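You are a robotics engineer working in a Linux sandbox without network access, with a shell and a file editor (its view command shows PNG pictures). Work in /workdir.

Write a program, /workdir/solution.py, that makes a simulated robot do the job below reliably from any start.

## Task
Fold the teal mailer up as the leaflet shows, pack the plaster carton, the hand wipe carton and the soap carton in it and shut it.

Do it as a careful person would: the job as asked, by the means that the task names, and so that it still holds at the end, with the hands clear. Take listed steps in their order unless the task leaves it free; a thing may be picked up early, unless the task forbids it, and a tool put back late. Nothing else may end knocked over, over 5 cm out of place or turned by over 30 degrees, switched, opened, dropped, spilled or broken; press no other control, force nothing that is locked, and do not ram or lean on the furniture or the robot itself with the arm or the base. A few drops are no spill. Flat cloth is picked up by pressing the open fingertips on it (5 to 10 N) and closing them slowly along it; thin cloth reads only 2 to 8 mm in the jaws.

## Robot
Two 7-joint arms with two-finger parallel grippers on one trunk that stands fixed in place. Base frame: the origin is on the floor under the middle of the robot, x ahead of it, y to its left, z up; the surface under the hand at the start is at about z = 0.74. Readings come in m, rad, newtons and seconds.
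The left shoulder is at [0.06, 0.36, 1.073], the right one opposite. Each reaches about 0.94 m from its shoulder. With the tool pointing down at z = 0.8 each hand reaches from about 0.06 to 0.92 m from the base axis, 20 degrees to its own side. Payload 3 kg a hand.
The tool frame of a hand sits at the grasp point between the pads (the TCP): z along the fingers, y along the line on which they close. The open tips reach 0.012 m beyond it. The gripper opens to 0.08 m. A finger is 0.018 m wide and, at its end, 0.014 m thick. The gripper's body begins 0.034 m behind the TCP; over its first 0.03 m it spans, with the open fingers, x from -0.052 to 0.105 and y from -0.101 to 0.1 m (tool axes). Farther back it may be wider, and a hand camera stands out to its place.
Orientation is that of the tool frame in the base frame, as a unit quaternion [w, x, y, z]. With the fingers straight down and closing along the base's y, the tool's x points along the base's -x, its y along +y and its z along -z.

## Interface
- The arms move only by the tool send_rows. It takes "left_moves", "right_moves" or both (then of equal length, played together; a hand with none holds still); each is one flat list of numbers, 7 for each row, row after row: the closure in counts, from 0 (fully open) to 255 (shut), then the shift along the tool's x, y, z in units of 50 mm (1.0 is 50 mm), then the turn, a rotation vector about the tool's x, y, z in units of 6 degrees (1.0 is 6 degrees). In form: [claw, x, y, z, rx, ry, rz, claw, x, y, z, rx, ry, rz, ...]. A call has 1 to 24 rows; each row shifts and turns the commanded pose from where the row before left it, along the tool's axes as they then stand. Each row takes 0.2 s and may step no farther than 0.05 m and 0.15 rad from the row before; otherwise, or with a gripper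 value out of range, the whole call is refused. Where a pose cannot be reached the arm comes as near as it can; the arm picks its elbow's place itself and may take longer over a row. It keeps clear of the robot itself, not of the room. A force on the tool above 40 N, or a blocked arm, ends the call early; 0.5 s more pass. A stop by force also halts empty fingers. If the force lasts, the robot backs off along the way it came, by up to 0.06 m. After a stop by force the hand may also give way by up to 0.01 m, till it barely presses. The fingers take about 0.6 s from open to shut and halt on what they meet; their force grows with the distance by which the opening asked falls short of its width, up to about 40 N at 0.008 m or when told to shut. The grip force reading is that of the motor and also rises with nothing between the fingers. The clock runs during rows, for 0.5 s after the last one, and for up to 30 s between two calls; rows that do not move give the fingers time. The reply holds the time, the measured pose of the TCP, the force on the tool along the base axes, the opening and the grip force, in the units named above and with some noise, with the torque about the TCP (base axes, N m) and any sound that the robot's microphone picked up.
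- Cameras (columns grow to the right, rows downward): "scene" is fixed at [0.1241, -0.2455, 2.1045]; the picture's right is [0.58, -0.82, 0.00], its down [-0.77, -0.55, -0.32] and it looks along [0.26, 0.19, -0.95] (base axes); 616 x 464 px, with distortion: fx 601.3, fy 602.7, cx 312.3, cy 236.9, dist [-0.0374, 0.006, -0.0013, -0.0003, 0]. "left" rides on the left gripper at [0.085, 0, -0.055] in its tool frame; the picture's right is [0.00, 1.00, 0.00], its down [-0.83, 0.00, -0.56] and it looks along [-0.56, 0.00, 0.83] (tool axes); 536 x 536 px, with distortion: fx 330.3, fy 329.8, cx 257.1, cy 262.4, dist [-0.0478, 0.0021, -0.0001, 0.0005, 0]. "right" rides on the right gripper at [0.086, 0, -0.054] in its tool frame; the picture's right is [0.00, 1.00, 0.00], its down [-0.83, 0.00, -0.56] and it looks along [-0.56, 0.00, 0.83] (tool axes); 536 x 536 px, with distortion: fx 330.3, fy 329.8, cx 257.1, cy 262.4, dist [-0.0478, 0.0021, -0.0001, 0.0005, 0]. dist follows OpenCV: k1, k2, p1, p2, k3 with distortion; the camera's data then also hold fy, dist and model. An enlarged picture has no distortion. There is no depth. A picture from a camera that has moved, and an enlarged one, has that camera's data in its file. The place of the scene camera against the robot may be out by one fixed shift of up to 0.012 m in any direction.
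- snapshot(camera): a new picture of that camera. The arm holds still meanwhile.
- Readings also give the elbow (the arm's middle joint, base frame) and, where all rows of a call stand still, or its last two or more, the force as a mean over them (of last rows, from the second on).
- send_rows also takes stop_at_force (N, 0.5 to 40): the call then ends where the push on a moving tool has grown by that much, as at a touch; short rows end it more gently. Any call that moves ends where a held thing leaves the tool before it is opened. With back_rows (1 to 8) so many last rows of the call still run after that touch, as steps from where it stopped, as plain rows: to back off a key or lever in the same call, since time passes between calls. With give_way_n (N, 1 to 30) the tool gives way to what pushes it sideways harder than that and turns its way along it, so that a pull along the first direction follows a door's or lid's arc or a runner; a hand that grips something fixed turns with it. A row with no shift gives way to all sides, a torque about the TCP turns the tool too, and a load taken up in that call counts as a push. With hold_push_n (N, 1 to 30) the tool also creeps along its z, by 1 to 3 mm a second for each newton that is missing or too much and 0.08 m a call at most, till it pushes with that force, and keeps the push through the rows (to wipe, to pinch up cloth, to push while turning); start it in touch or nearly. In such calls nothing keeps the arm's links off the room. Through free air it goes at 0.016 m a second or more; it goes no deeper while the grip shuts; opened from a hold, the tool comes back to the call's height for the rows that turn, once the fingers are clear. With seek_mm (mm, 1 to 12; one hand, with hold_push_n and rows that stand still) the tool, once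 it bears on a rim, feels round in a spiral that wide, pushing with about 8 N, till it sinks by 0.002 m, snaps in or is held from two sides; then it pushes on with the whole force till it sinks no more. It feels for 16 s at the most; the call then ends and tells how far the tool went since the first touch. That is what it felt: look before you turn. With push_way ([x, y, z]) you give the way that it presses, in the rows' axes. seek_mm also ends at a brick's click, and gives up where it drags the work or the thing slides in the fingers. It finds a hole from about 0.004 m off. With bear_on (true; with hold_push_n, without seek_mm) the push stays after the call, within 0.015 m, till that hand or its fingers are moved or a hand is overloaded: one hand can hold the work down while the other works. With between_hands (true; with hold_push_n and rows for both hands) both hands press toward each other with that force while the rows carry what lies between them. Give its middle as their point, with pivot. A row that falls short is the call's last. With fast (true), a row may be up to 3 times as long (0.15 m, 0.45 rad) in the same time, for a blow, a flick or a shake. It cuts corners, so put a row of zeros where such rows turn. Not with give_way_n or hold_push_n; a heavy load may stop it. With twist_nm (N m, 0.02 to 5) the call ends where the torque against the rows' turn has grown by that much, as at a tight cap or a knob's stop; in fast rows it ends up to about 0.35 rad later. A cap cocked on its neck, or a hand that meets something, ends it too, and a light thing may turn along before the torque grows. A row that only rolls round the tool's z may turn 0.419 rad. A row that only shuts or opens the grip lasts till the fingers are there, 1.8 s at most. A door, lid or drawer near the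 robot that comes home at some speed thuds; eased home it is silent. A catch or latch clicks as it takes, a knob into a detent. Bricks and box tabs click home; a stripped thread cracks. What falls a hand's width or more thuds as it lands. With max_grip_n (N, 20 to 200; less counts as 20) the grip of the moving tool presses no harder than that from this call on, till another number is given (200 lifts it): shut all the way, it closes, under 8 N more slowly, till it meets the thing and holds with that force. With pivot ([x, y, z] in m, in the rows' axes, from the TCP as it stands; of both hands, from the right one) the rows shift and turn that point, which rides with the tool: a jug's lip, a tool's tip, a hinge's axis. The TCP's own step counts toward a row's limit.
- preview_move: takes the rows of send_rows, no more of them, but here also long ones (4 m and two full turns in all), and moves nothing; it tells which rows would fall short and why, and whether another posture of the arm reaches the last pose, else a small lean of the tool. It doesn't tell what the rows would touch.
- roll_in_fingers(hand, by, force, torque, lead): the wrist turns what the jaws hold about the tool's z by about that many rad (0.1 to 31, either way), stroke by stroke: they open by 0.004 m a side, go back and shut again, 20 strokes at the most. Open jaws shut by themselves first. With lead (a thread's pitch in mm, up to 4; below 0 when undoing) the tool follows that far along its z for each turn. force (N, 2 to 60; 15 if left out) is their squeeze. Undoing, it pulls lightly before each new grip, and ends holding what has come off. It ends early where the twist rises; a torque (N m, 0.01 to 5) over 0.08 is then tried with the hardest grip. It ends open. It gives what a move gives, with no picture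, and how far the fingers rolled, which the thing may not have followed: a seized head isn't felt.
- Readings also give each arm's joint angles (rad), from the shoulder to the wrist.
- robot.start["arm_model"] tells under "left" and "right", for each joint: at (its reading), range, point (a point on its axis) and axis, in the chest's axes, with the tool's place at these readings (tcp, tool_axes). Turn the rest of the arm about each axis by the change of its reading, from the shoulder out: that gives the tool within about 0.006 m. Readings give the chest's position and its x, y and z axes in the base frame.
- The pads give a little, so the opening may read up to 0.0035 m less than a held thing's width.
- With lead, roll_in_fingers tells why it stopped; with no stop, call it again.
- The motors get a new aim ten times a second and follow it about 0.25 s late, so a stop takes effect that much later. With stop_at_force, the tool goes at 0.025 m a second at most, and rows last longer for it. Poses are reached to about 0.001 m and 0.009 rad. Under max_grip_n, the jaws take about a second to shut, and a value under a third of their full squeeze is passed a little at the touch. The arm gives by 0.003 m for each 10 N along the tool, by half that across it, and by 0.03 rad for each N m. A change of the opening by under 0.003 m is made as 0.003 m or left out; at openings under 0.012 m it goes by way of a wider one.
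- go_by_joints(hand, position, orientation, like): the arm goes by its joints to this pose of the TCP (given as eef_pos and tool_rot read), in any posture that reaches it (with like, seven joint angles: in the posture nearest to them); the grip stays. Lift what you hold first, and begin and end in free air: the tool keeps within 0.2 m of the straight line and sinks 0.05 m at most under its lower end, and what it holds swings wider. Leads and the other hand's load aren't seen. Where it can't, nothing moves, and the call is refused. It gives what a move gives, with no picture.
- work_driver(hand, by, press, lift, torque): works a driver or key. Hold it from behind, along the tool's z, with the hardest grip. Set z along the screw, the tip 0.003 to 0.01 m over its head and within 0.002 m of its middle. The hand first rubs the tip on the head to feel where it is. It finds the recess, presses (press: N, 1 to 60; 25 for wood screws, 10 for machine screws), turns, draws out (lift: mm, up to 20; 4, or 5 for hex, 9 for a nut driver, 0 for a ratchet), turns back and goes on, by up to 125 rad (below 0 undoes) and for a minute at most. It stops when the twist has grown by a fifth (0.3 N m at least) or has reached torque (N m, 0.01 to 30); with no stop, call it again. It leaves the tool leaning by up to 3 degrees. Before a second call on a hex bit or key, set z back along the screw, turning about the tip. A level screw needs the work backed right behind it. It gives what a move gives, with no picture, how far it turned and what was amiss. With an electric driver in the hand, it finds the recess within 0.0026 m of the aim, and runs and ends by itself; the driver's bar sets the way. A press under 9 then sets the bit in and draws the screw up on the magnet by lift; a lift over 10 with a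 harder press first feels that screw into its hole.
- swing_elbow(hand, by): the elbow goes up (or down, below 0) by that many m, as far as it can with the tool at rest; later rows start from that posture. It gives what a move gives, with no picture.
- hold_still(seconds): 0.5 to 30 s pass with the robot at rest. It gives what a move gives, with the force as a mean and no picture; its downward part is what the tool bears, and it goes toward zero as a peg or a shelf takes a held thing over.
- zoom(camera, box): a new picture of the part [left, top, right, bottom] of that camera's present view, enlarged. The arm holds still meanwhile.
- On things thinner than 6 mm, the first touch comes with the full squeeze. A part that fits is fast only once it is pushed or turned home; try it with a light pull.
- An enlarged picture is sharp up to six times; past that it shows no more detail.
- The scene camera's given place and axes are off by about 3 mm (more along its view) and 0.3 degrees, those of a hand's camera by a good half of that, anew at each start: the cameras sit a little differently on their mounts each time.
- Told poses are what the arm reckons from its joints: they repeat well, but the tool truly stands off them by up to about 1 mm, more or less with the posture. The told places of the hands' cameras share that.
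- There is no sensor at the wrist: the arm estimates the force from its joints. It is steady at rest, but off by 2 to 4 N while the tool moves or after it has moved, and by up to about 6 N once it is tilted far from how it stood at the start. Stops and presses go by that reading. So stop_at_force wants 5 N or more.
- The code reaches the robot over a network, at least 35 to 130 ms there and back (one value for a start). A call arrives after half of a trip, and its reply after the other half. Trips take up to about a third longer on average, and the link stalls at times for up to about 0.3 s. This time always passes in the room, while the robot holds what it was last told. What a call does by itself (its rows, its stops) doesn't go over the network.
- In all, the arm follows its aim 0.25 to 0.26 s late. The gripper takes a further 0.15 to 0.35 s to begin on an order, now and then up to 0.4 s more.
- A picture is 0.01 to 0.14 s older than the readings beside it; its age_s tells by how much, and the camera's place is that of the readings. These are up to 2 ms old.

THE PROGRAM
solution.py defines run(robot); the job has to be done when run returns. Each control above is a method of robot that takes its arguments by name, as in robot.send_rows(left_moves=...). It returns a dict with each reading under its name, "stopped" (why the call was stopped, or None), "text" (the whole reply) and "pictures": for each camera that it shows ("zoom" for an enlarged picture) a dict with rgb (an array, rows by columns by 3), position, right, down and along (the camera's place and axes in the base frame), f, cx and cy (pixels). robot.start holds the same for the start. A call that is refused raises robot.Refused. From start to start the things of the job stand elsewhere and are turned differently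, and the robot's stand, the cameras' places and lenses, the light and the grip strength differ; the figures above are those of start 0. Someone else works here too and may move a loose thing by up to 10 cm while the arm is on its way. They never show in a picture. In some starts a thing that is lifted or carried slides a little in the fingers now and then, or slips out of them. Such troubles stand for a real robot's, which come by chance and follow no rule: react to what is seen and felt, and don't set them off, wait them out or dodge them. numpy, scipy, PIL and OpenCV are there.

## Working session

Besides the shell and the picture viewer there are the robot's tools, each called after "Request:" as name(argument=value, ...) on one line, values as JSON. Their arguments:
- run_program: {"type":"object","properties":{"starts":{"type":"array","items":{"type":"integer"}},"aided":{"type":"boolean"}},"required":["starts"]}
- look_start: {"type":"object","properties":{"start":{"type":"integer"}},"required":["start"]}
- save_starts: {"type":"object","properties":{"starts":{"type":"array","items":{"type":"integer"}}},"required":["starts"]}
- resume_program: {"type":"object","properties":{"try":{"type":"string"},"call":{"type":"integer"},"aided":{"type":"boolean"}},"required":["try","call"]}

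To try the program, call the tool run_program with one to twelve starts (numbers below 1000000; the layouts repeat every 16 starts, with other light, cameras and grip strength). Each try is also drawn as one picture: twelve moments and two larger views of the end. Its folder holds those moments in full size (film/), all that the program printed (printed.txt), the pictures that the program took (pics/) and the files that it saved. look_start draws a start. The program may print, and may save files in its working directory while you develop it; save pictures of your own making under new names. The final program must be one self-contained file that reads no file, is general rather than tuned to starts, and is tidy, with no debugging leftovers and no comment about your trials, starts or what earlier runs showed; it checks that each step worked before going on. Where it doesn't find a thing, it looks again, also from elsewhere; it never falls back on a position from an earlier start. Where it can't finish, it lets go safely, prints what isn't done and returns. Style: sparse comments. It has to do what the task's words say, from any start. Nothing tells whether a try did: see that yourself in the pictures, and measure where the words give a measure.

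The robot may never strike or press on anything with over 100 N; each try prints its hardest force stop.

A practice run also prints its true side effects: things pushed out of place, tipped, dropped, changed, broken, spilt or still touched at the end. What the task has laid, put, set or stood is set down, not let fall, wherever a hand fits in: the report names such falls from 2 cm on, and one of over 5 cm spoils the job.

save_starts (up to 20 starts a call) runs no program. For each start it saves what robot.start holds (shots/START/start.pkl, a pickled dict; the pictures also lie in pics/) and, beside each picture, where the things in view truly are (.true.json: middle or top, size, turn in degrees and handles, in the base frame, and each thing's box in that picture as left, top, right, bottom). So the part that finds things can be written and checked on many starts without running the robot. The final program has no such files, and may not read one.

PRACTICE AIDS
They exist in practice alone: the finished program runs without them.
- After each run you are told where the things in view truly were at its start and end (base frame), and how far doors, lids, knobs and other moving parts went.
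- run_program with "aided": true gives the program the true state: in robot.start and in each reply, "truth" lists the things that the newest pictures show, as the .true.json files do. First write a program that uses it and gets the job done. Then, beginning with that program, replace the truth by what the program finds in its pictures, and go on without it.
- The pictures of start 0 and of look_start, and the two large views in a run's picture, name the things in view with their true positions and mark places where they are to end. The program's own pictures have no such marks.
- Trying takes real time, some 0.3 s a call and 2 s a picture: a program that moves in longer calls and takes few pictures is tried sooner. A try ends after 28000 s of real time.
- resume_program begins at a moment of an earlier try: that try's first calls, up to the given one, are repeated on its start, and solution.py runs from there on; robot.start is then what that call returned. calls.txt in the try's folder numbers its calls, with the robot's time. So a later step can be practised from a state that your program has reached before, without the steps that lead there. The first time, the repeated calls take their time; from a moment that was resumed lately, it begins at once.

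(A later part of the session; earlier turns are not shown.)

```bash
cd /workdir; ls; cat dev/lib.py; cat dev/ops.py
```

```text
dev
pics
runs
shots
solution.py
start0
tmp
tools_montage.py
import numpy as np
from scipy.spatial.transform import Rotation as Rot
from PIL import Image
np.set_printoptions(precision=4, suppress=True, linewidth=200)
DOWN = np.diag([-1.0, 1.0, -1.0])
def rz(a): return Rot.from_euler('z', a, degrees=True).as_matrix()
def rx(a): return Rot.from_euler('x', a, degrees=True).as_matrix()
def ry(a): return Rot.from_euler('y', a, degrees=True).as_matrix()
def quat(q): return Rot.from_quat([q[1], q[2], q[3], q[0]]).as_matrix()
def toq(R):
    q = Rot.from_matrix(R).as_quat(); return [float(q[3]), float(q[0]), float(q[1]), float(q[2])]
class Bot:
    def __init__(s, robot):
        s.r = robot; s.last = robot.start; s.cmd = {}; s.claw = {}
        for h in ('left', 'right'):
            s.cmd[h] = s.pose(h); s.claw[h] = float(np.clip(255 * (1 - s.last[h + '_opening'] / 0.08), 0, 255))
            if s.claw[h] > 248: s.claw[h] = 255
            if s.claw[h] < 3: s.claw[h] = 0
    def pose(s, h): return np.array(s.last[h + '_eef_pos']), quat(s.last[h + '_tool_rot'])
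    def force(s, h): return np.array(s.last[h + '_contact_force'])
    def steps(s, h, way, step, turn):
        p, R = s.cmd[h]; out = []
        for q, Q in way:
            n = max(1, int(np.ceil(max(np.linalg.norm(q - p) / step, Rot.from_matrix(R.T @ Q).magnitude() / turn) - 1e-6)))
            w = Rot.from_matrix(R.T @ Q).as_rotvec()
            out += [(p + (q - p) * k / n, R @ Rot.from_rotvec(w * k / n).as_matrix()) for k in range(1, n + 1)]
            p, R = q, Q
        return out
    def send(s, ways, **kw):
        args = {}
        for h, w in ways.items():
            p, R = s.cmd[h]; rows = []
            for q, Q in w:
                rows += [s.claw[h], *(R.T @ (q - p) / 0.05), *(Rot.from_matrix(R.T @ Q).as_rotvec() / np.radians(6))]
                p, R = q, Q
            s.cmd[h] = (p, R); args[h + '_moves'] = [float(v) for v in rows]
        s.last = s.r.send_rows(**args, **kw)
        for ln in s.last['text'].split('\n'):
            if ln.strip() and not ln.startswith(('clock', 'left_', 'right_', 'chest', 'left joints', 'right joints', 'stopped', 'stops so far')): print('  NOTE', ln[:300])
        why = s.last['stopped']
        for h in ways:
            if h + ' hand out of reach' in s.last['text']: s.cmd[h] = s.pose(h)
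        if why:
            if not getattr(s, 'quiet', 0): print('STOPPED t=%.0f' % s.last['clock'], why[11:80])
            for h in ('left', 'right'):
                if h in ways or 'limit' in why: s.cmd[h] = s.pose(h)
        return why
    def go(s, left=None, right=None, step=0.045, turn=0.14, wait=0, claw=None, tries=3, **kw):
        ways = {h: w for h, w in (('left', left), ('right', right)) if w is not None}
        ways = {h: s.steps(h, [w] if isinstance(w, tuple) else w, step, turn) for h, w in ways.items()}
        n = max(map(len, ways.values())) + wait
        for h in ways:
            ways[h] += [ways[h][-1]] * (n - len(ways[h]))
            if claw is not None: s.claw[h] = claw
        i = 0
        while i < n:
            idle = {h: s.cmd[h] for h in s.cmd if h not in ways}
            why = s.send({h: w[i:i + 24] for h, w in ways.items()}, **kw)
            if not why: i += 24; continue
            tries -= 1
            s.nstop = getattr(s, 'nstop', 0) + 1
            if s.nstop > 5: raise SystemExit('too many stops')
            if 'limit' not in why or tries < 0: break
            k = max(0, i + int(why.split('row ')[1].split()[0]) - 3)
            for h, c in idle.items():
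                if np.linalg.norm(c[0] - s.cmd[h][0]) > 0.002: s.go(**{h: c}, step=0.0015, tries=2)
                else: s.cmd[h] = c if np.linalg.norm(c[0] - s.cmd[h][0]) < 0 else s.cmd[h]
            s.go(**{h: w[k] for h, w in ways.items()}, step=0.003, tries=0)
            i = k
        return s.last
    def rep(s, tag=''):
        o = '%-14s t=%.1f' % (tag, s.last['clock'])
        for h in ('left', 'right'):
            p, R = s.pose(h)
            o += ' | %s p%s e%s r%.1f F%s o%.1f' % (h[0], np.round(p * 1000, 1), np.round((p - s.cmd[h][0]) * 1000, 1), np.degrees(Rot.from_matrix(R.T @ s.cmd[h][1]).magnitude()), np.round(s.force(h), 1), s.last[h + '_opening'] * 1000)
        print(o)
    def snap(s, cam, name=None, box=None):
        r = s.r.snapshot(camera=cam) if box is None else s.r.zoom(camera=cam, box=box)
        pic = r['pictures']['zoom' if box else cam]
        if name: Image.fromarray(pic['rgb']).save(name + '.png')
        s.shot = r
        return pic
    def truth(s, r=None): return {t['name'].replace('teal mailer ', ''): t for t in (r or s.last).get('truth', [])}
    def angles(s, r=None):
        T = s.truth(r)
        m = T.get('teal mailer')
        print('    ', (m['centre'], m['yaw'], m['tilt']) if m else None, {n: t['now'] for n, t in T.items() if 'now' in t and abs(t['now']) > 0.5}, 'unseen', 17 - len([1 for t in T.values() if 'now' in t]) - 1)
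def tool(zdir, xhint):
    z = np.array(zdir, float); z /= np.linalg.norm(z)
    x = np.array(xhint, float); x -= z * (x @ z); x /= np.linalg.norm(x)
    return np.column_stack([x, np.cross(z, x), z])
CAMP = np.array([0.086, 0, -0.054])
CAMR = np.array([[0, -0.827, -0.562], [1, 0, 0], [0, -0.562, 0.827]])
def campose(pos, along, down):
    a = np.array(along, float); a /= np.linalg.norm(a)
    d = np.array(down, float); d -= a * (d @ a); d /= np.linalg.norm(d)
    R = np.column_stack([np.cross(d, a), d, a]) @ CAMR.T
    R = Rot.from_matrix(R).as_matrix()
    return np.array(pos) - R @ CAMP, R
class Frame:
    def __init__(s, c, yaw): s.o = np.array([c[0], c[1], 0.74]); s.R = rz(yaw)
    def p(s, x, y, z): return s.o + s.R @ np.array([x, y, z]) / 1000
    def at(s, x, y, z, zdir=(0, 0, -1), xh=(0, -1, 0)): return s.p(x, y, z), s.R @ tool(zdir, xh)
    def loc(s, p): return (np.array(p) - s.o) @ s.R * 1000
def tframe(b, r=None):
    m = b.truth(r)['teal mailer']; return Frame(m['centre'], m['yaw'])
def look(b, cams=('scene',)):
    T = {}
    for c in cams:
        b.snap(c); T.update(b.truth(b.shot))
    m = T.get('teal mailer')
    print('    ', (m['centre'], m['yaw'], m['tilt']) if m else None, {n: t['now'] for n, t in T.items() if 'now' in t and abs(t['now']) > 0.5})
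    return T
def ang(b, *names):
    T = b.truth(); m = T.get('teal mailer')
    return ' '.join('%s=%s' % (n, T[n]['now'] if n in T else '?') for n in names) + (' M%s %s t%s' % (m['centre'], m['yaw'], m['tilt']) if m else '')
def r1(v): return np.round(v, 1)
SHORT = {'front wall': 'F', 'back wall': 'B', 'lid': 'Lid', 'tuck flap': 'T', 'left front ear': 'lfe', 'right front ear': 'rfe', 'left back ear': 'lbe', 'right back ear': 'rbe', 'left outer wall': 'lo', 'left wall top': 'lt', 'left inner wall': 'li', 'right outer wall': 'ro', 'right wall top': 'rt', 'right inner wall': 'ri', 'left lid wing': 'lw', 'right lid wing': 'rw'}
def allang(b, F=None):
    T = b.truth(); m = T.get('teal mailer'); o = ' '.join('%s=%.0f' % (s, T[n]['now']) for n, s in SHORT.items() if n in T and abs(T[n]['now']) >= 0.5)
    if m and F: o += ' M%s %.0f t%s' % (np.round(F.loc(m['centre'])), (m['yaw'] - np.degrees(np.arctan2(F.R[1, 0], F.R[0, 0])) + 180) % 360 - 180, m['tilt'])
    return o
def stat(b, F, t, hands=('left', 'right')):
    print(t, *['%s%s e%.1f F%s o%.0f' % (h[0], np.round(F.loc(b.pose(h)[0])), 1000 * np.linalg.norm(b.pose(h)[0] - b.cmd[h][0]), np.round(b.force(h) @ F.R), b.last[h + '_opening'] * 1000) for h in hands], allang(b, F))
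def sd(a): return np.sin(np.radians(a))
def cd(a): return np.cos(np.radians(a))
def hold(b, h, F, x, y, n=24, top=3, **o):
    R = F.at(0, 0, 0, **o)[1]; z = top + 12.3 * abs(R[2, 2]) + 9 * abs(R[2, 0]) + (14 + 40 * (1 - b.claw[h] / 255)) * abs(R[2, 1])
    b.go(**{h: F.at(x, y, z + 4, **o)})
    b.go(**{h: F.at(x, y, z - n / 3.4, **o)}, step=0.0008)
def yaw_of(F): return np.degrees(np.arctan2(F.R[1, 0], F.R[0, 0]))
PIV = {'left outer wall': (-100.7, 0), 'right outer wall': (100.7, 0), 'front wall': (0, -59), 'back wall': (0, 59)}
FLAT = {'left wall top': ((-158.7, 0), 'left outer wall'), 'right wall top': ((158.7, 0), 'right outer wall'), 'left inner wall': ((-165.6, 0), 'left outer wall'), 'right inner wall': ((165.6, 0), 'right outer wall'), 'lid': ((0, 117), 'back wall'), 'tuck flap': ((0, 231.6), 'back wall')}
def retruth(b, cams=('scene',)):
    T = {}
    for c in cams: b.snap(c); T.update(b.truth(b.shot))
    A = [(0, 0)]; B = [T['teal mailer']['centre'][:2]]
    for n, v in PIV.items():
        if n in T: A.append(v); B.append(T[n]['pivot'][:2])
    for n, (v, par) in FLAT.items():
        if n in T and T[n]['pivot'][2] < 0.7435: A.append(v); B.append(T[n]['pivot'][:2])
    A = np.array(A) / 1000; B = np.array(B); a = A - A.mean(0); c = B - B.mean(0)
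    yaw = np.degrees(np.arctan2((a[:, 0] * c[:, 1] - a[:, 1] * c[:, 0]).sum(), (a * c).sum())) if len(A) > 2 else T['teal mailer']['yaw']
    return Frame(B.mean(0) - rz(yaw)[:2, :2] @ A.mean(0), yaw)
def op_cage(b, F, goal, gyaw):
    def at(s, G, gap, z): return G.at(s * (153 + 14 + gap), -s * (61 + 9 + gap), z, xh=(0, -s, 0))
    b.go(left=at(-1, F, 7, 80), right=at(1, F, 7, 80), claw=255)
    b.go(left=at(-1, F, 7, 20), right=at(1, F, 7, 20))
    b.go(left=[at(-1, F, 7, 13), at(-1, F, 1.5, 13)], right=[at(1, F, 7, 13), at(1, F, 1.5, 13)], step=0.002)
    c = F.o[:2]; y0 = yaw_of(F); n = 20
    Gs = [Frame(c + (np.array(goal) - c) * k / n, y0 + (gyaw - y0) * k / n) for k in range(1, n + 1)]
    b.go(left=[at(-1, G, 1.5, 13) for G in Gs], right=[at(1, G, 1.5, 13) for G in Gs]); G = Gs[-1]; stat(b, G, 'moved')
    b.go(left=[at(-1, G, 6, 14), at(-1, G, 6, 120)], right=[at(1, G, 6, 14), at(1, G, 6, 120)])
def sub(F, x, y, turn): return Frame(F.p(x, y, 0), yaw_of(F) + turn)
def lift(b, h, G, L, F, pen=4.8, tops=(36, 62)):
    """G: origin on the hinge, -y outward."""
    b.go(**{h: [G.at(0, -L - 17, 60), G.at(0, -L - 16, 16)]})
    b.go(**{h: G.at(0, -L - 13, 12.9)}, step=0.002)
    b.go(**{h: G.at(0, -L - 5.5, 12.9)}, step=0.0008); stat(b, F, 'touch')
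    G = sub(G, 0, G.loc(b.pose(h)[0])[1] + 9 + L, 0)
    def arc(a): return G.at(0, -9 - (L - pen) * cd(a), 12.9 + (L - pen) * sd(a))
    for top in tops:
        b.go(**{h: arc(0)}, step=0.0008); stat(b, F, 'load')
        b.go(**{h: [arc(a) for a in np.linspace(0, top, 13)[1:]]}); stat(b, F, top)
        if top != tops[-1]:
            b.go(**{h: [G.at(0, -L - 14, 12.9 + L * sd(top)), G.at(0, -L - 14, 16)]}, step=0.02)
            b.go(**{h: G.at(0, -L - 10.5, 12.9)}, step=0.002); stat(b, F, 'off')
    return G
def pu(G, a, r=45, l=None):
    l = np.clip(a - 70, 0, 30) if l is None else l
    z = np.array([0, sd(l), -cd(l)]); f = np.array([0, cd(l), sd(l)])
    c = np.array([0, -r * cd(a) - 1.5 * sd(a), 1.5 + r * sd(a) - 1.5 * cd(a)])
    return G.at(*(c - 12 * z - 9 * f), zdir=z)
def ease(b, h, dz=0.006):
    p, R = b.cmd[h]; b.go(**{h: (p + [0, 0, dz], R)}, step=0.002)
def op_front(b, F):
    H = dict(zdir=(0, -0.36, -1), xh=(0, 1, 0))
    b.go(right=F.at(28, -150, 120), claw=255); b.go(left=F.at(18, 8, 120, **H), claw=255)
    hold(b, 'left', F, 18, 8, n=32, **H); b.snap('scene')
    G = lift(b, 'right', sub(F, 28, -59, 0), 58, F)
    ease(b, 'left', 0.003)
    b.go(right=[pu(G, t) for t in range(70, 136, 5)], wait=2); stat(b, F, 135)
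    b.r.hold_still(seconds=6)
    b.go(right=[pu(G, t) for t in range(130, 69, -10)] + [G.at(0, -60, 48)], step=0.02); stat(b, F, 'off')
    b.go(left=F.at(18, 8, 130, **H), right=G.at(0, -60, 130))
def op_tuck(b, F):
    H = dict(zdir=(0, 0.36, -1), xh=(0, -1, 0))
    b.go(left=F.at(0, 305, 130, xh=(0, 1, 0))); b.go(right=F.at(0, 165, 130, **H))
    hold(b, 'right', F, 0, 165, n=32, **H); b.snap('scene')
    G = lift(b, 'left', sub(F, 0, 231.6, 180), 52, F)
    ease(b, 'right', 0.003)
    b.go(left=[pu(G, t, 40) for t in range(70, 126, 5)]); stat(b, F, 125)
    b.go(left=[pu(G, t, 40) for t in range(120, 69, -10)] + [G.at(0, -60, 48)], step=0.02); stat(b, F, 'off')
    b.go(right=F.at(0, 165, 130, **H), left=G.at(0, -60, 130))
```

```bash
cd /workdir; cat dev/ops2.py; cat dev/ops3.py; cat dev/e21.py; cat dev/e19.py
```

```text
BASE = tool((0, 0, -1), (0, -1, 0))
def corner(G, pt, R, toward=(0, 0, -1), o=0):
    """Pose with the fingertip corner that reaches farthest along toward at pt."""
    s = np.sign(np.array(toward) @ R + 1e-9)
    return G.p(*(np.array(pt, float) - R @ (s * [9, 14 + o / 2, 0] + [0, 0, 12.3]))), G.R @ R
def press(b, h, F, x, y, R, n=21, top=3):
    b.go(**{h: [corner(F, (x, y, 100), R), corner(F, (x, y, top + 4), R)]}); f0 = b.force(h)[2]; z = top - n / 2.8
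    b.go(**{h: corner(F, (x, y, z), R)}, step=0.002)
    for _ in range(2):
        miss = n - (b.force(h)[2] - f0)
        if miss < 2.5: break
        z -= miss / 2.6; b.go(**{h: corner(F, (x, y, z), R)}, step=0.002)
def edge(G, y, z, l=0):
    """Pose whose leading lower finger corner is at (0, y, z) of G, leaning l away from +y."""
    R = rz(-4) @ ry(-2) @ rx(l - 2) @ BASE
    return G.p(*(np.array([0, y, z]) - R @ [-9, 14, 12.3])), G.R @ R
def felt(b, h, G): p, R = b.pose(h); return G.loc(p + R @ np.array([-9, 14, 12.3]) / 1000)
def tabletouch(b, h, G, y):
    b.go(**{h: [edge(G, y - 3, 50), edge(G, y, 4)]})
    b.go(**{h: edge(G, y, -1.5)}, step=0.002); return felt(b, h, G)[2]
def onface(G, a, r, l): return edge(G, -r * cd(a) - 1.5 * sd(a), 1.5 + r * sd(a) - 1.5 * cd(a), l)
def load(b, h, G, L, z0, pen):
    """Push on the flap's edge until the arm gives by pen; returns the hinge frame as felt."""
    y = -L + pen + 1
    for _ in range(3):
        b.go(**{h: edge(G, y, z0)}, step=0.002)
        got = felt(b, h, G)[1]
        if y - got > pen - 1: break
        y = got + pen + 1
    return sub(G, 0, got + L, 0)
def crease(b, h, G, L, F, z0, pen=6.5, top=30):
    G = load(b, h, G, L, z0, pen); stat(b, F, 'load')
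    def arc(a, p=pen): return edge(G, -(L - p) * cd(a), z0 + (L - p) * sd(a))
    b.go(**{h: [arc(a) for a in np.linspace(0, top, 9)[1:]]}); stat(b, F, top)
    b.go(**{h: [arc(a, p) for a, p in zip(np.linspace(top, 0.4 * top - 3, 6), [pen] * 3 + [3, 0, -4])] + [edge(G, -L - 5, z0 + 3)]}); stat(b, F, 'off')
    return G
def scoop(b, h, G, L, F, z0, pen=5, lean=28):
    b.go(**{h: [edge(G, -L - 4, z0 + 0.3), edge(G, -L + pen, z0 + 0.3)]}, step=0.002); stat(b, F, 'load')
    A = [0, 4, 8, 12, 16, 22, 30, 40, 50, 60]
    r = np.interp(A, [0, 16, 40], [L - pen, L - pen, L - 13]); l = np.interp(A, [0, 16], [0, lean])
    b.go(**{h: [edge(G, -r[i] * cd(a), z0 + 0.3 + r[i] * sd(a), l[i]) for i, a in enumerate(A)][1:]}); stat(b, F, 'scoop')
def over(b, h, G, L, F, top, lean=28):
    r = L - 13
    def at(a): return onface(G, a, r, np.interp(a, [70, 120], [lean, 32]))
    b.go(**{h: [at(a) for a in list(range(70, top - 10, 10)) + [top - 10, top - 6, top - 3, top]]}); stat(b, F, top)
    b.go(**{h: [at(a) for a in range(top - 10, 55, -12)] + [edge(G, -45, 45, lean)]}); stat(b, F, 'off')
def up(b, **hz):
    b.go(**{h: (np.array([*b.cmd[h][0][:2], 0.74 + z / 1000]), b.cmd[h][1]) for h, z in hz.items()})
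HOLD = rz(8) @ ry(5) @ rx(-31) @ rz(180) @ BASE
def raise_flap(b, F, holder, pusher, G, L, back, top, extra=None):
    b.go(**{pusher: edge(G, -L - 30, 110)}, claw=255); b.go(**{holder: corner(G, (0, back, 110), HOLD)}, claw=255)
    z0 = tabletouch(b, pusher, G, -L - 5); print(z0)
    press(b, holder, G, 0, back, HOLD); b.snap('scene')
    G = crease(b, pusher, G, L, F, z0)
    scoop(b, pusher, G, L, F, z0); ease(b, holder, 0.003)
    over(b, pusher, G, L, F, top)
    if extra: extra(G)
    up(b, left=130, right=130)

def jaw(mm): return float(np.clip(255 * (1 - mm / 80), 0, 255))
UPRIGHT = rz(6) @ ry(3) @ rx(-3) @ BASE
def op_back(b, F):
    def grip(a, r=36):
        d = 65 + a * 45 / 95; u = np.array([0, cd(d), sd(d)])
        return F.at(*(np.array([-65, 59 + 172.3 * cd(a), 1.5 + 172.3 * sd(a)]) + r * u), zdir=-u, xh=(-1, 0, 0))
    b.go(right=corner(F, (70, -26, 110), UPRIGHT), claw=255); b.go(left=grip(0, 110), claw=jaw(36))
    press(b, 'right', F, 70, -26, UPRIGHT, n=15); b.snap('scene')
    b.go(left=grip(0), step=0.02); b.go(left=grip(0), claw=255, wait=3); stat(b, F, 'grip')
    for top in (30, 60, 95):
        b.go(left=[grip(a) for a in np.linspace(top - 30, top, 7)[1:]]); stat(b, F, top)
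    b.go(left=[grip(a) for a in np.linspace(95, 50, 7)[1:]]); stat(b, F, 'back')
    b.go(left=grip(50), claw=jaw(50), wait=3); b.go(left=grip(50, 110)); stat(b, F, 'let go')
def op_zpush(b, F, top=138):
    G = sub(F, 60, 59, 180)
    b.go(left=edge(G, -200, 230, 38), claw=255); b.go(left=[edge(G, -200, 45, 38), edge(G, -120, 45, 38)]); stat(b, F, 'behind')
    b.go(left=edge(G, -8, 45, 40), step=0.015); stat(b, F, 'up')
    def at(a): return onface(G, a, 45, 42)
    for t in (110, 125, top):
        b.go(left=[at(a) for a in np.linspace(t - 14, t, 4)]); stat(b, F, t)
    b.go(left=[at(a) for a in range(top - 10, 80, -12)] + [edge(G, -160, 45, 38)], step=0.02); stat(b, F, 'off')
def now(b, n, d=0): return b.truth().get(n, {'now': d})['now']
def push(G, L, a, l=28, s=12):
    """Finger leaning l behind a flap of length L that stands at a."""
    r = L if a < 90 - l else L - s
    y, z = -r * cd(a) - 1.5 * sd(a), 1.5 + r * sd(a) - 1.5 * cd(a)
    if a < 90 - l: y, z = y + s * sd(l), z - s * cd(l)
    return edge(G, y, max(z, 1.5 + 18 * sd(l)), l)
def fold(b, h, G, L, F, a0, top, dwell=0):
    def at(a): return push(G, L, a, np.interp(a, [70, 120], [28, 32]))
    b.go(**{h: [at(a) for a in [*np.arange(a0, top - 10, 9), top - 10, top - 6, top - 3, top]]}); stat(b, F, top)
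    if dwell: b.last = b.r.hold_still(seconds=dwell); stat(b, F, 'dwell')
    b.go(**{h: [at(a) for a in range(top - 10, 50, -12)] + [edge(G, -45, 45, 28)]}); stat(b, F, 'off')
def op_tuck(b, F):
    G = sub(F, 0, 231.6, 180); L = 52
    b.go(left=edge(G, -L - 30, 110), right=corner(G, (0, 56, 110), HOLD), claw=255)
    z0 = tabletouch(b, 'left', G, -L - 5)
    press(b, 'right', G, 0, 56, HOLD, n=19); b.snap('scene')
    G = crease(b, 'left', G, L, F, z0)
    scoop(b, 'left', G, L, F, z0); ease(b, 'right', 0.002)
    fold(b, 'left', G, L, F, 68, 120)
    up(b, left=130, right=130)
def tuckgrip(F, y0, x, a, d, r=36):
    u = np.array([0, cd(d), sd(d)]); R = 231.3 - y0
    return F.at(*(np.array([x, y0 + R * cd(a), 1.5 + R * sd(a)]) + r * u), zdir=-u, xh=(-1, 0, 0))
def pull(b, F, y0, x, top, dtop, back):
    def grip(a, r=36): return tuckgrip(F, y0, x, a, 65 + a * (dtop - 65) / top, r)
    b.go(left=grip(0, 110), claw=jaw(36))
    b.go(left=grip(0), step=0.02); b.go(left=grip(0), claw=255, wait=3); stat(b, F, 'grip')
    b.go(left=[grip(a) for a in np.arange(0, top + 1, 5)[1:]]); stat(b, F, top)
    b.go(left=[grip(a) for a in np.arange(top, back - 1, -5)[1:]]); stat(b, F, 'back')
    b.go(left=grip(back), claw=jaw(50), wait=3); b.go(left=grip(back, 110)); stat(b, F, 'let go')
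def op_front(b, F):
    R = rz(6) @ ry(3) @ rx(22) @ BASE
    press(b, 'right', F, 0, -88, R, n=15); b.snap('scene')
    pull(b, F, -59, 30, 60, 110, 15)
    b.go(right=corner(F, (0, -88, 3.5), R), step=0.002); b.go(right=corner(F, (0, -135, 60), R), step=0.015); b.snap('scene'); stat(b, F, 'free')
def op_front2(b, F):
    G = sub(F, 22, -59, 0)
    b.go(right=edge(G, -90, 60, 28)); b.go(left=corner(G, (0, 72, 110), HOLD), claw=255)
    press(b, 'left', G, 0, 72, HOLD, n=16)
    b.go(right=[edge(G, -75, 11, 28), push(G, 58, 18)], step=0.015)
    fold(b, 'right', G, 58, F, 18, 148, 6)
    up(b, left=130, right=130)
def zpush(b, F, top=143):
    G = sub(F, -36, 59, 180)
    b.go(left=edge(G, -200, 230, 38), claw=255); b.go(left=[edge(G, -200, 45, 38), edge(G, -150, 45, 38)])
    b.go(left=edge(G, -12, 50, 40), step=0.008); stat(b, F, 'up')
    def at(a): return onface(G, a, 52, 42)
    for t in (110, 125, top):
        b.go(left=[at(a) for a in np.linspace(t - 12, t, 4)]); stat(b, F, t)
    b.last = b.r.hold_still(seconds=6); stat(b, F, 'dwell')
    b.go(left=[at(a) for a in range(top - 10, 80, -12)] + [edge(G, -160, 45, 38)], step=0.02); stat(b, F, 'off')
def op_back(b, F):
    b.go(left=tuckgrip(F, 59, 50, 0, 65, 130))
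    press(b, 'right', F, -38, -26, UPRIGHT, n=16); b.snap('scene')
    pull(b, F, 59, 50, 85, 105, 45)
    zpush(b, F); up(b, left=250, right=130)
def wallgrip(F, x, a, r=42, lean=0, flip=1, dz=0):
    """Pinch on the front wall standing at a degrees; flip=1 puts the camera toward +x."""
    R = rx(90 - a) @ ry(lean) @ tool((0, 0, -1), (flip, 0, 0))
    return F.p(x, -59 - r * cd(a), 1.5 + r * sd(a) + dz), F.R @ R
def carton(b, h, name, to, az=180):
    t = b.truth(b.shot)[name]; a = (t['yaw'] - az + 90) % 180 - 90 + az
    def at(p, z, a): return np.array([p[0], p[1], 0.74 + z / 1000]), tool((0, 0, -1), (cd(a), sd(a), 0))
    b.go(**{h: at(t['centre'], 90, a)}, claw=0); b.go(**{h: at(t['centre'], 17, a)}, step=0.025)
    b.go(**{h: at(t['centre'], 17, a)}, claw=255, wait=3)
    b.go(**{h: [at(t['centre'], 70, a), at(to, 70, az), at(to, 30, az)]}); b.go(**{h: at(to, 18, az)}, step=0.006)
    b.go(**{h: at(to, 18, az)}, claw=0, wait=3); b.go(**{h: at(to, 130, az)})

def fingerat(F, s, wall, a, th, R, r=36, h=34):
    """Closed finger touching the outer face of an ear (side s, wall -1 front / +1 back standing at a, ear at th)."""
    u = np.array([0, wall * cd(a), sd(a)]); n0 = np.array([0, -wall * sd(a), cd(a)]); ex = np.array([s, 0, 0])
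    d = ex * cd(th) + n0 * sd(th); n = n0 * cd(th) - ex * sd(th); o = np.array([s * 97.3, wall * 59, 1.5])
    tip = o + u * h + d * r; z = R[:, 2]
    reach = 9 * abs(n @ R[:, 0]) + 15 * abs(n @ R[:, 1]) + max(0, -(n @ z) * (53 - h))
    return F.p(*(tip - n * (1.5 + reach) - 12.3 * z)), F.R @ R
def op_ear(b, F, s, wall, R, a, top=138):
    h = 'right' if s > 0 else 'left'
    def at(th, dz=0):
        p, Q = fingerat(F, s, wall, a, th, R); return p + [0, 0, dz / 1000], Q
    p, Q = at(-12); out = F.R @ [s * 0.045, 0, 0]
    b.go(**{h: [(p + out + [0, 0, 0.07], Q), (p + out, Q), (p, Q)]}, claw=255); stat(b, F, 'behind')
    b.go(**{h: [at(t) for t in np.linspace(0, 90, 7)]}); stat(b, F, 90)
    b.go(**{h: [at(t) for t in np.linspace(90, top, 6)[1:]]}); stat(b, F, top)
    b.go(**{h: [at(t) for t in np.linspace(top, 45, 7)[1:]] + [at(45, 70)]}); stat(b, F, 'off')

def side_hand(s): return ('right', 'left') if s > 0 else ('left', 'right')
def held(F, s, a=90, dz=0, r=40): return wallgrip(F, -s * 50, a, r, -s * 20, -s, dz)
def hop(b, h, pose, z=275, **kw):
    p, R = b.cmd[h]; q, Q = pose; top = 0.74 + z / 1000
    b.go(**{h: [(np.array([*p[:2], max(top, p[2])]), R), (np.array([*q[:2], max(top, q[2])]), Q), pose]}, **kw)
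def take_front(b, F, s, goal=None):
    H = side_hand(s)[1]; a = now(b, 'front wall', 68)
    hop(b, H, held(F, s, a, r=110), claw=jaw(40)); b.go(**{H: held(F, s, a)}, step=0.02)
    b.go(**{H: held(F, s, a)}, claw=255, wait=3); b.snap('scene'); stat(b, F, 'grip')
    b.go(**{H: [held(F, s, t) for t in np.linspace(a, 90, 5)]})
    if goal:
        c = F.o[:2]; y0 = yaw_of(F); n = 16
        Gs = [Frame(c + (goal.o[:2] - c) * k / n, y0 + (yaw_of(goal) - y0) * k / n) for k in range(1, n + 1)]
        b.go(**{H: [held(G, s, dz=2) for G in Gs]}); F = goal
    b.go(**{H: held(F, s, dz=-3)}, step=0.002); stat(b, F, 'held')
    return F
def leave_front(b, F, s):
    H = side_hand(s)[1]
    b.go(**{H: [held(F, s, a, -1) for a in (70, 78, 86, 93)]}, wait=5); b.go(**{H: held(F, s, 84)}); b.go(**{H: held(F, s, 84)}, claw=jaw(45), wait=3)
    b.go(**{H: held(F, s, 84, r=110)})
def op_ears(b, F, s):
    b.go(**{side_hand(s)[0]: F.at(s * 210, -70, 160)}, claw=255)
    op_ear(b, F, s, -1, ry(s * 18) @ BASE, 90)
    op_ear(b, F, s, 1, rx(22) @ ry(s * 20) @ BASE, now(b, 'back wall', 58) + 6)
    b.go(**{side_hand(s)[0]: F.at(s * 210, -70, 160)})
def lead(F, s, x, z, l=0, o=0):
    """Inner finger's leading edge x inside the outer wall's hinge, jaws across the wall."""
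    R = ry(s * l) @ BASE
    return F.p(*(np.array([s * (100.7 - x), 0, z]) - ry(s * l) @ [-s * (o / 2 + 14), 0, -12.3])), F.R @ R
def op_side1(b, F, s):
    h, H = side_hand(s); G = sub(F, s * 100.7, -31 - 14 * s, s * 90); L = 125
    b.go(**{H: held(F, s, dz=42), h: [edge(G, -150, 110, 28), edge(G, -150, 20, 28)]}, claw=255); b.snap('scene'); stat(b, F, 'lifted')
    b.go(**{h: [edge(G, -135, 10.5, 28), push(G, L, 9, s=15), push(G, L, 14, s=15)]}, step=0.008); stat(b, F, 'under')
    b.go(**{H: [held(F, s, a, z) for a, z in ((83, 30), (76, 20), (70, 12), (65, 6), (62, 2), (62, 0), (62, -2))]}); stat(b, F, 'down')
    for a0, a1 in ((14, 35), (35, 55), (55, 75), (75, 92)):
        b.go(**{h: [push(G, L - max(0, a - 14) * 0.2, a, s=15) for a in np.linspace(a0, a1, 5)]}); stat(b, F, a1, [h])
    b.go(**{h: [push(G, L - 12, a, s=15) for a in np.linspace(90, 36, 7)] + [edge(G, -125, 75, 28)]}); stat(b, F, 'off')
def op_side2(b, F, s):
    h, H = side_hand(s)
    def at(a): return lead(F, s, -123 * cd(a), 123 * sd(a) - 15, 20)
    b.go(**{h: [lead(F, s, -125, 90, 20), at(33)]})
    b.go(**{h: [at(a) for a in np.linspace(33, 88, 8)]}); stat(b, F, 'up')
    def roll(f, o): return lead(F, s, 3 + 49 * sd(f), 61 + 49 * cd(f), np.interp(f, [0, 45], [20, 0]), o)
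    b.go(**{h: [roll(f, 0) for f in (10, 20, 30, 45)]}); stat(b, F, 45, [h])
    b.go(**{h: [roll(45, o) for o in (12, 24, 36, 46)]}, claw=jaw(46), wait=2)
    b.go(**{h: [roll(f, 46) for f in (55, 65, 75, 85)]}); stat(b, F, 85, [h])
    for z in (56, 44, 22):
        b.go(**{h: lead(F, s, 52, z, 0, 46)}, step=0.004, tries=0); stat(b, F, z, [h])
        if b.last['stopped'] or b.force(h)[2] > 25: return
    for o in (34, 24, 16):
        b.go(**{h: lead(F, s, o + 14 - 2 - (o - 10) * 0.17, 22, 0, o)}, claw=jaw(o), wait=1); stat(b, F, o, [h])
    b.go(**{h: lead(F, s, 22.4, 22, 0, 10)}, claw=255, wait=3); stat(b, F, 'shut', [h])
    b.go(**{h: lead(F, s, 28.4, 22, 0, 22)}, claw=jaw(22), wait=3); stat(b, F, 'open', [h])
    b.go(**{h: lead(F, s, 28.4, 110, 0, 22)}); stat(b, F, 'away')
def tuckpose(F, x, y, z, d, lean, r=34):
    """Pinch on the tuck whose hinge is at y, z and which points d above the table."""
    R = rx(d - 90) @ ry(lean) @ tool((0, 0, -1), (np.sign(x), 0, 0))
    return F.p(x, y + r * cd(d), z + r * sd(d)), F.R @ R
def take_tuck(b, F, H, x, lean):
    B, Ld, T = now(b, 'back wall', 67), now(b, 'lid', -27), now(b, 'tuck flap', 33); print(B, Ld, T)
    def at(B, e, d, dz=0, r=34): return tuckpose(F, x, 59 + 58 * cd(B) + 114.6 * cd(e), 1.5 + 58 * sd(B) + 114.6 * sd(e) + dz, d, lean, r)
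    hop(b, H, at(B, B + Ld, B + Ld + T, r=100), claw=jaw(60)); b.go(**{H: at(B, B + Ld, B + Ld + T)}, step=0.02)
    b.go(**{H: at(B, B + Ld, B + Ld + T)}, claw=255, wait=3); stat(b, F, 'tuck')
    A = np.linspace([B, B + Ld, B + Ld + T, 0], [92, 77, 103, 4], 9)
    b.go(**{H: [at(*a) for a in A]}); f0 = b.force(H)[2]; dz = 4
    for _ in range(6):
        miss = 8 - (b.force(H)[2] - f0)
        if miss < 1.5: break
        dz -= miss / 2.6; b.go(**{H: at(92, 77, 103, dz)}, step=0.002)
    stat(b, F, 'pressed')
def run(robot):
    b = Bot(robot); F = Frame((0.56, -0.06), -90); b.cmd['left'] = held(F, 1, 62, -1); b.claw['left'] = 255
    leave_front(b, F, 1); F = retruth(b)
    take_tuck(b, F, 'left', -45, -25); b.snap('scene')
    op_side2(b, F, 1); b.snap('scene'); stat(b, F, 'end')
def run(robot):
    b = Bot(robot); F = retruth(b)
    carton(b, 'left', 'soap carton', (0.42, 0.33))
    op_cage(b, F, (0.51, -0.09), -20)
    op_tuck(b, retruth(b))
    op_front(b, retruth(b))
    op_back(b, retruth(b))
    op_turn(b, retruth(b), (0.50, -0.06), -90); b.snap('scene')
```

Request:
resume_program(try="053_start13", call=115, aided=true)

```text
start 13: the program ran to its end; ended at 248 s after 31 calls; force stops 0; side effects: refill box flap is still touched; picture: runs/054_start13/film.png
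truly, at the start (base frame, m): teal mailer middle [0.502, -0.188, 0.741], turned -4.0 degrees; plaster carton middle [0.44, -0.409, 0.748], turned 51.0 degrees; teal mailer inside top [0.502, -0.184, 0.743], turned -4.0 degrees; hand wipe carton middle [0.551, -0.38, 0.748], turned -34.0 degrees; soap carton middle [0.475, 0.255, 0.748], turned -96.0 degrees; teal mailer front wall middle [0.496, -0.276, 0.741], turned to 0.0 degrees (shut 90.0, open 0.0); teal mailer tuck flap middle [0.519, 0.068, 0.741], turned to -0.0 degrees (shut 90.0, open 0.0); teal mailer left front ear middle [0.373, -0.267, 0.741], turned to -0.0 degrees (shut 90.0, open 0.0); teal mailer lid middle [0.513, -0.014, 0.741], turned to -0.0 degrees (shut 90.0, open 0.0); teal mailer left lid wing middle [0.403, -0.006, 0.741], turned to 0.0 degrees (shut 90.0, open 0.0); teal mailer right front ear middle [0.619, -0.283, 0.741], turned to -0.0 degrees (shut 90.0, open 0.0); teal mailer back wall middle [0.508, -0.1, 0.741], turned to -0.0 degrees (shut 90.0, open 0.0); teal mailer right lid wing middle [0.624, -0.02, 0.741], turned to 0.0 degrees (shut 90.0, open 0.0); teal mailer left back ear middle [0.384, -0.094, 0.741], turned to 0.0 degrees (shut 90.0, open 0.0); teal mailer left outer wall middle [0.372, -0.18, 0.741], turned to -0.0 degrees (shut 90.0, open 0.0); teal mailer left wall top middle [0.34, -0.178, 0.741], turned to -0.0 degrees (shut 90.0, open 0.0)
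truly, at the end (base frame, m): teal mailer middle [0.517, -0.063, 0.742], turned -90.0 degrees; teal mailer inside top [0.521, -0.063, 0.743], turned -90.0 degrees; hand wipe carton middle [0.551, -0.38, 0.748], turned -34.0 degrees; soap carton middle [0.42, 0.33, 0.748], turned -180.0 degrees; teal mailer tuck flap middle [0.638, -0.064, 0.925], turned to 41.1 degrees (shut 90.0, open 0.0); teal mailer right lid wing middle [0.617, -0.174, 0.85], turned to -1.4 degrees (shut 90.0, open 0.0); teal mailer right inner wall middle [0.516, -0.178, 0.808], turned to 67.6 degrees (shut 90.0, open 0.0); teal mailer right back ear middle [0.557, -0.167, 0.775], turned to 75.5 degrees (shut 90.0, open 0.0); teal mailer right wall top middle [0.516, -0.202, 0.789], turned to 31.9 degrees (shut 90.0, open 0.0); teal mailer lid middle [0.617, -0.064, 0.849], turned to -15.0 degrees (shut 90.0, open 0.0); teal mailer left lid wing middle [0.618, 0.047, 0.85], turned to 0.1 degrees (shut 90.0, open 0.0); teal mailer right outer wall middle [0.516, -0.183, 0.764], turned to 49.0 degrees (shut 90.0, open 0.0); teal mailer back wall middle [0.583, -0.064, 0.77], turned to 76.6 degrees (shut 90.0, open 0.0); teal mailer front wall middle [0.454, -0.062, 0.77], turned to 81.0 degrees (shut 90.0, open 0.0); teal mailer left back ear middle [0.584, 0.06, 0.769], turned to -0.9 degrees (shut 90.0, open 0.0); teal mailer left outer wall middle [0.519, 0.067, 0.742], turned to 0.3 degrees (shut 90.0, open 0.0)
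truly, parts that move: teal mailer front wall turns from 90 (shut) to 0 (open) degrees: 0 at the start, 0 to 92.3 on the way, 81 at the end; teal mailer tuck flap turns from 90 (shut) to 0 (open) degrees: -0 at the start, -0 to 44.4 on the way, 41.1 at the end; teal mailer left front ear turns from 90 (shut) to 0 (open) degrees: -0 at the start, -5.2 to -0 on the way, -5.1 at the end; teal mailer lid turns from 90 (shut) to 0 (open) degrees: -0 at the start, -27.9 to -0 on the way, -15 at the end; teal mailer left lid wing turns from 90 (shut) to 0 (open) degrees: 0 at the start, 0 to 0.1 on the way, 0.1 at the end; teal mailer right front ear turns from 90 (shut) to 0 (open) degrees: -0 at the start, -0 to 95 on the way, 79 at the end; teal mailer back wall turns from 90 (shut) to 0 (open) degrees: -0 at the start, -0 to 90.9 on the way, 76.6 at the end; teal mailer right lid wing turns from 90 (shut) to 0 (open) degrees: 0 at the start, -2.4 to 0.8 on the way, -1.4 at the end
66.8 -27 33
  NOTE left hand out of reach, approached as far as the arm can: row 11 (row 11: the arm is stretched; short by 0.015 m and 0.017 rad)
tuck l[-45. 180. 161.] e0.7 F[-0.  2.  3.] o2 r[238. -32.  84.] e0.4 F[ 1. -1. -2.] o0 B=67 Lid=-28 T=34 rfe=74 lbe=-1 rbe=69 ro=33 rt=2 ri=1 rw=1 M[ 0. -1.  2.] 0 t0
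pressed l[-45.  75. 194.] e0.3 F[-0. -0.  2.] o2 r[238. -32.  84.] e0.3 F[ 1. -1. -2.] o0 B=80 Lid=-22 T=44 rfe=74 lbe=-1 rbe=69 lo=1 ro=33 rt=2 ri=1 rw=1 M[ -0. -45.   3.] -1 t1
up l[-45.  75. 194.] e0.3 F[-1. -0.  1.] o2 r[122.   0. 115.] e0.5 F[ 1.  0. -2.] o0 F=77 B=80 Lid=-22 T=44 rfe=88 lbe=-1 rbe=88 ro=85 rt=5 ri=4 rw=1 M[ -0. -45.   3.] -1 t1
45 r[ 78.   1. 108.] e1.1 F[ 3.  0. -1.] o0 F=77 B=80 Lid=-22 T=44 rfe=95 lbe=-1 rbe=97 ro=92 rt=32 ri=14 rw=1 M[ -3. -46.   3.] -1 t1
85 r[86.  1. 79.] e1.3 F[1. 1. 1.] o46 F=77 B=80 Lid=-21 T=43 rfe=93 lbe=-1 rbe=90 ro=89 rt=62 ri=28 rw=1 M[ -2. -45.   3.] -1 t1
56 r[84.  1. 69.] e1.7 F[0. 2. 2.] o46 F=78 B=80 Lid=-20 T=43 rfe=94 lbe=-1 rbe=91 ro=89 rt=64 ri=39 rw=1 M[ -2. -45.   2.] -1 t0
44 r[84.  1. 60.] e4.3 F[ 1. -3.  9.] o46 F=78 B=79 Lid=-20 T=44 rfe=95 lbe=-1 rbe=94 ro=90 rt=60 ri=57 M[ -2. -45.   3.] 0 t1
22 r[83.  0. 39.] e5.7 F[-1. -4. 10.] o46 F=78 B=78 Lid=-2 T=39 rfe=89 lbe=-1 rbe=89 ro=88 rt=51 ri=91 rw=-0 M[ -0. -45.  15.] 1 t12
34 r[88.  0. 38.] e4.4 F[-3. -4.  8.] o36 F=78 B=78 Lid=-2 T=38 rfe=89 lbe=-1 rbe=89 ro=89 rt=47 ri=101 rw=-1 M[  3. -42.  13.] 1 t11
24 r[91.  1. 38.] e4.4 F[-3. -4.  6.] o28 F=79 B=79 Lid=-3 T=38 rfe=89 lbe=-1 rbe=89 ro=89 rt=44 ri=110 rw=-2 M[  3. -42.  12.] 1 t10
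16 r[94.  0. 38.] e4.2 F[-2. -5.  8.] o24 F=79 B=79 Lid=-5 T=39 rfe=89 lbe=-1 rbe=89 ro=89 rt=46 ri=113 rw=-2 M[  4. -42.  12.] 1 t10
shut r[96.  0. 38.] e3.9 F[-0. -5.  8.] o18 F=80 B=80 Lid=-6 T=39 rfe=90 lbe=-1 rbe=90 ro=90 rt=48 ri=117 rw=-2 M[  4. -42.  12.] 1 t10
open r[95. -1. 38.] e4.5 F[-2. -1. -0.] o22 F=81 B=81 Lid=-9 T=39 rfe=90 lbe=-1 rbe=90 ro=90 rt=46 ri=118 rw=-2 M[  4. -42.  10.] 1 t8
away l[-45.  75. 194.] e0.5 F[-1.  1. -0.] o2 r[ 97.  -0. 123.] e0.4 F[ 0. -0. -1.] o22 F=81 B=77 Lid=-15 T=41 rfe=79 lbe=-1 rbe=76 ro=49 rt=32 ri=68 rw=-2 M[  1. -44.   2.] -1 t0
end l[-45.  75. 194.] e0.5 F[-1.  1. -0.] o2 r[ 97.  -0. 123.] e0.4 F[ 0. -0. -1.] o22 F=81 B=77 Lid=-15 T=41 rfe=79 lbe=-1 rbe=76 ro=49 rt=32 ri=68 rw=-2 M[  1. -44.   2.] -1 t0
```

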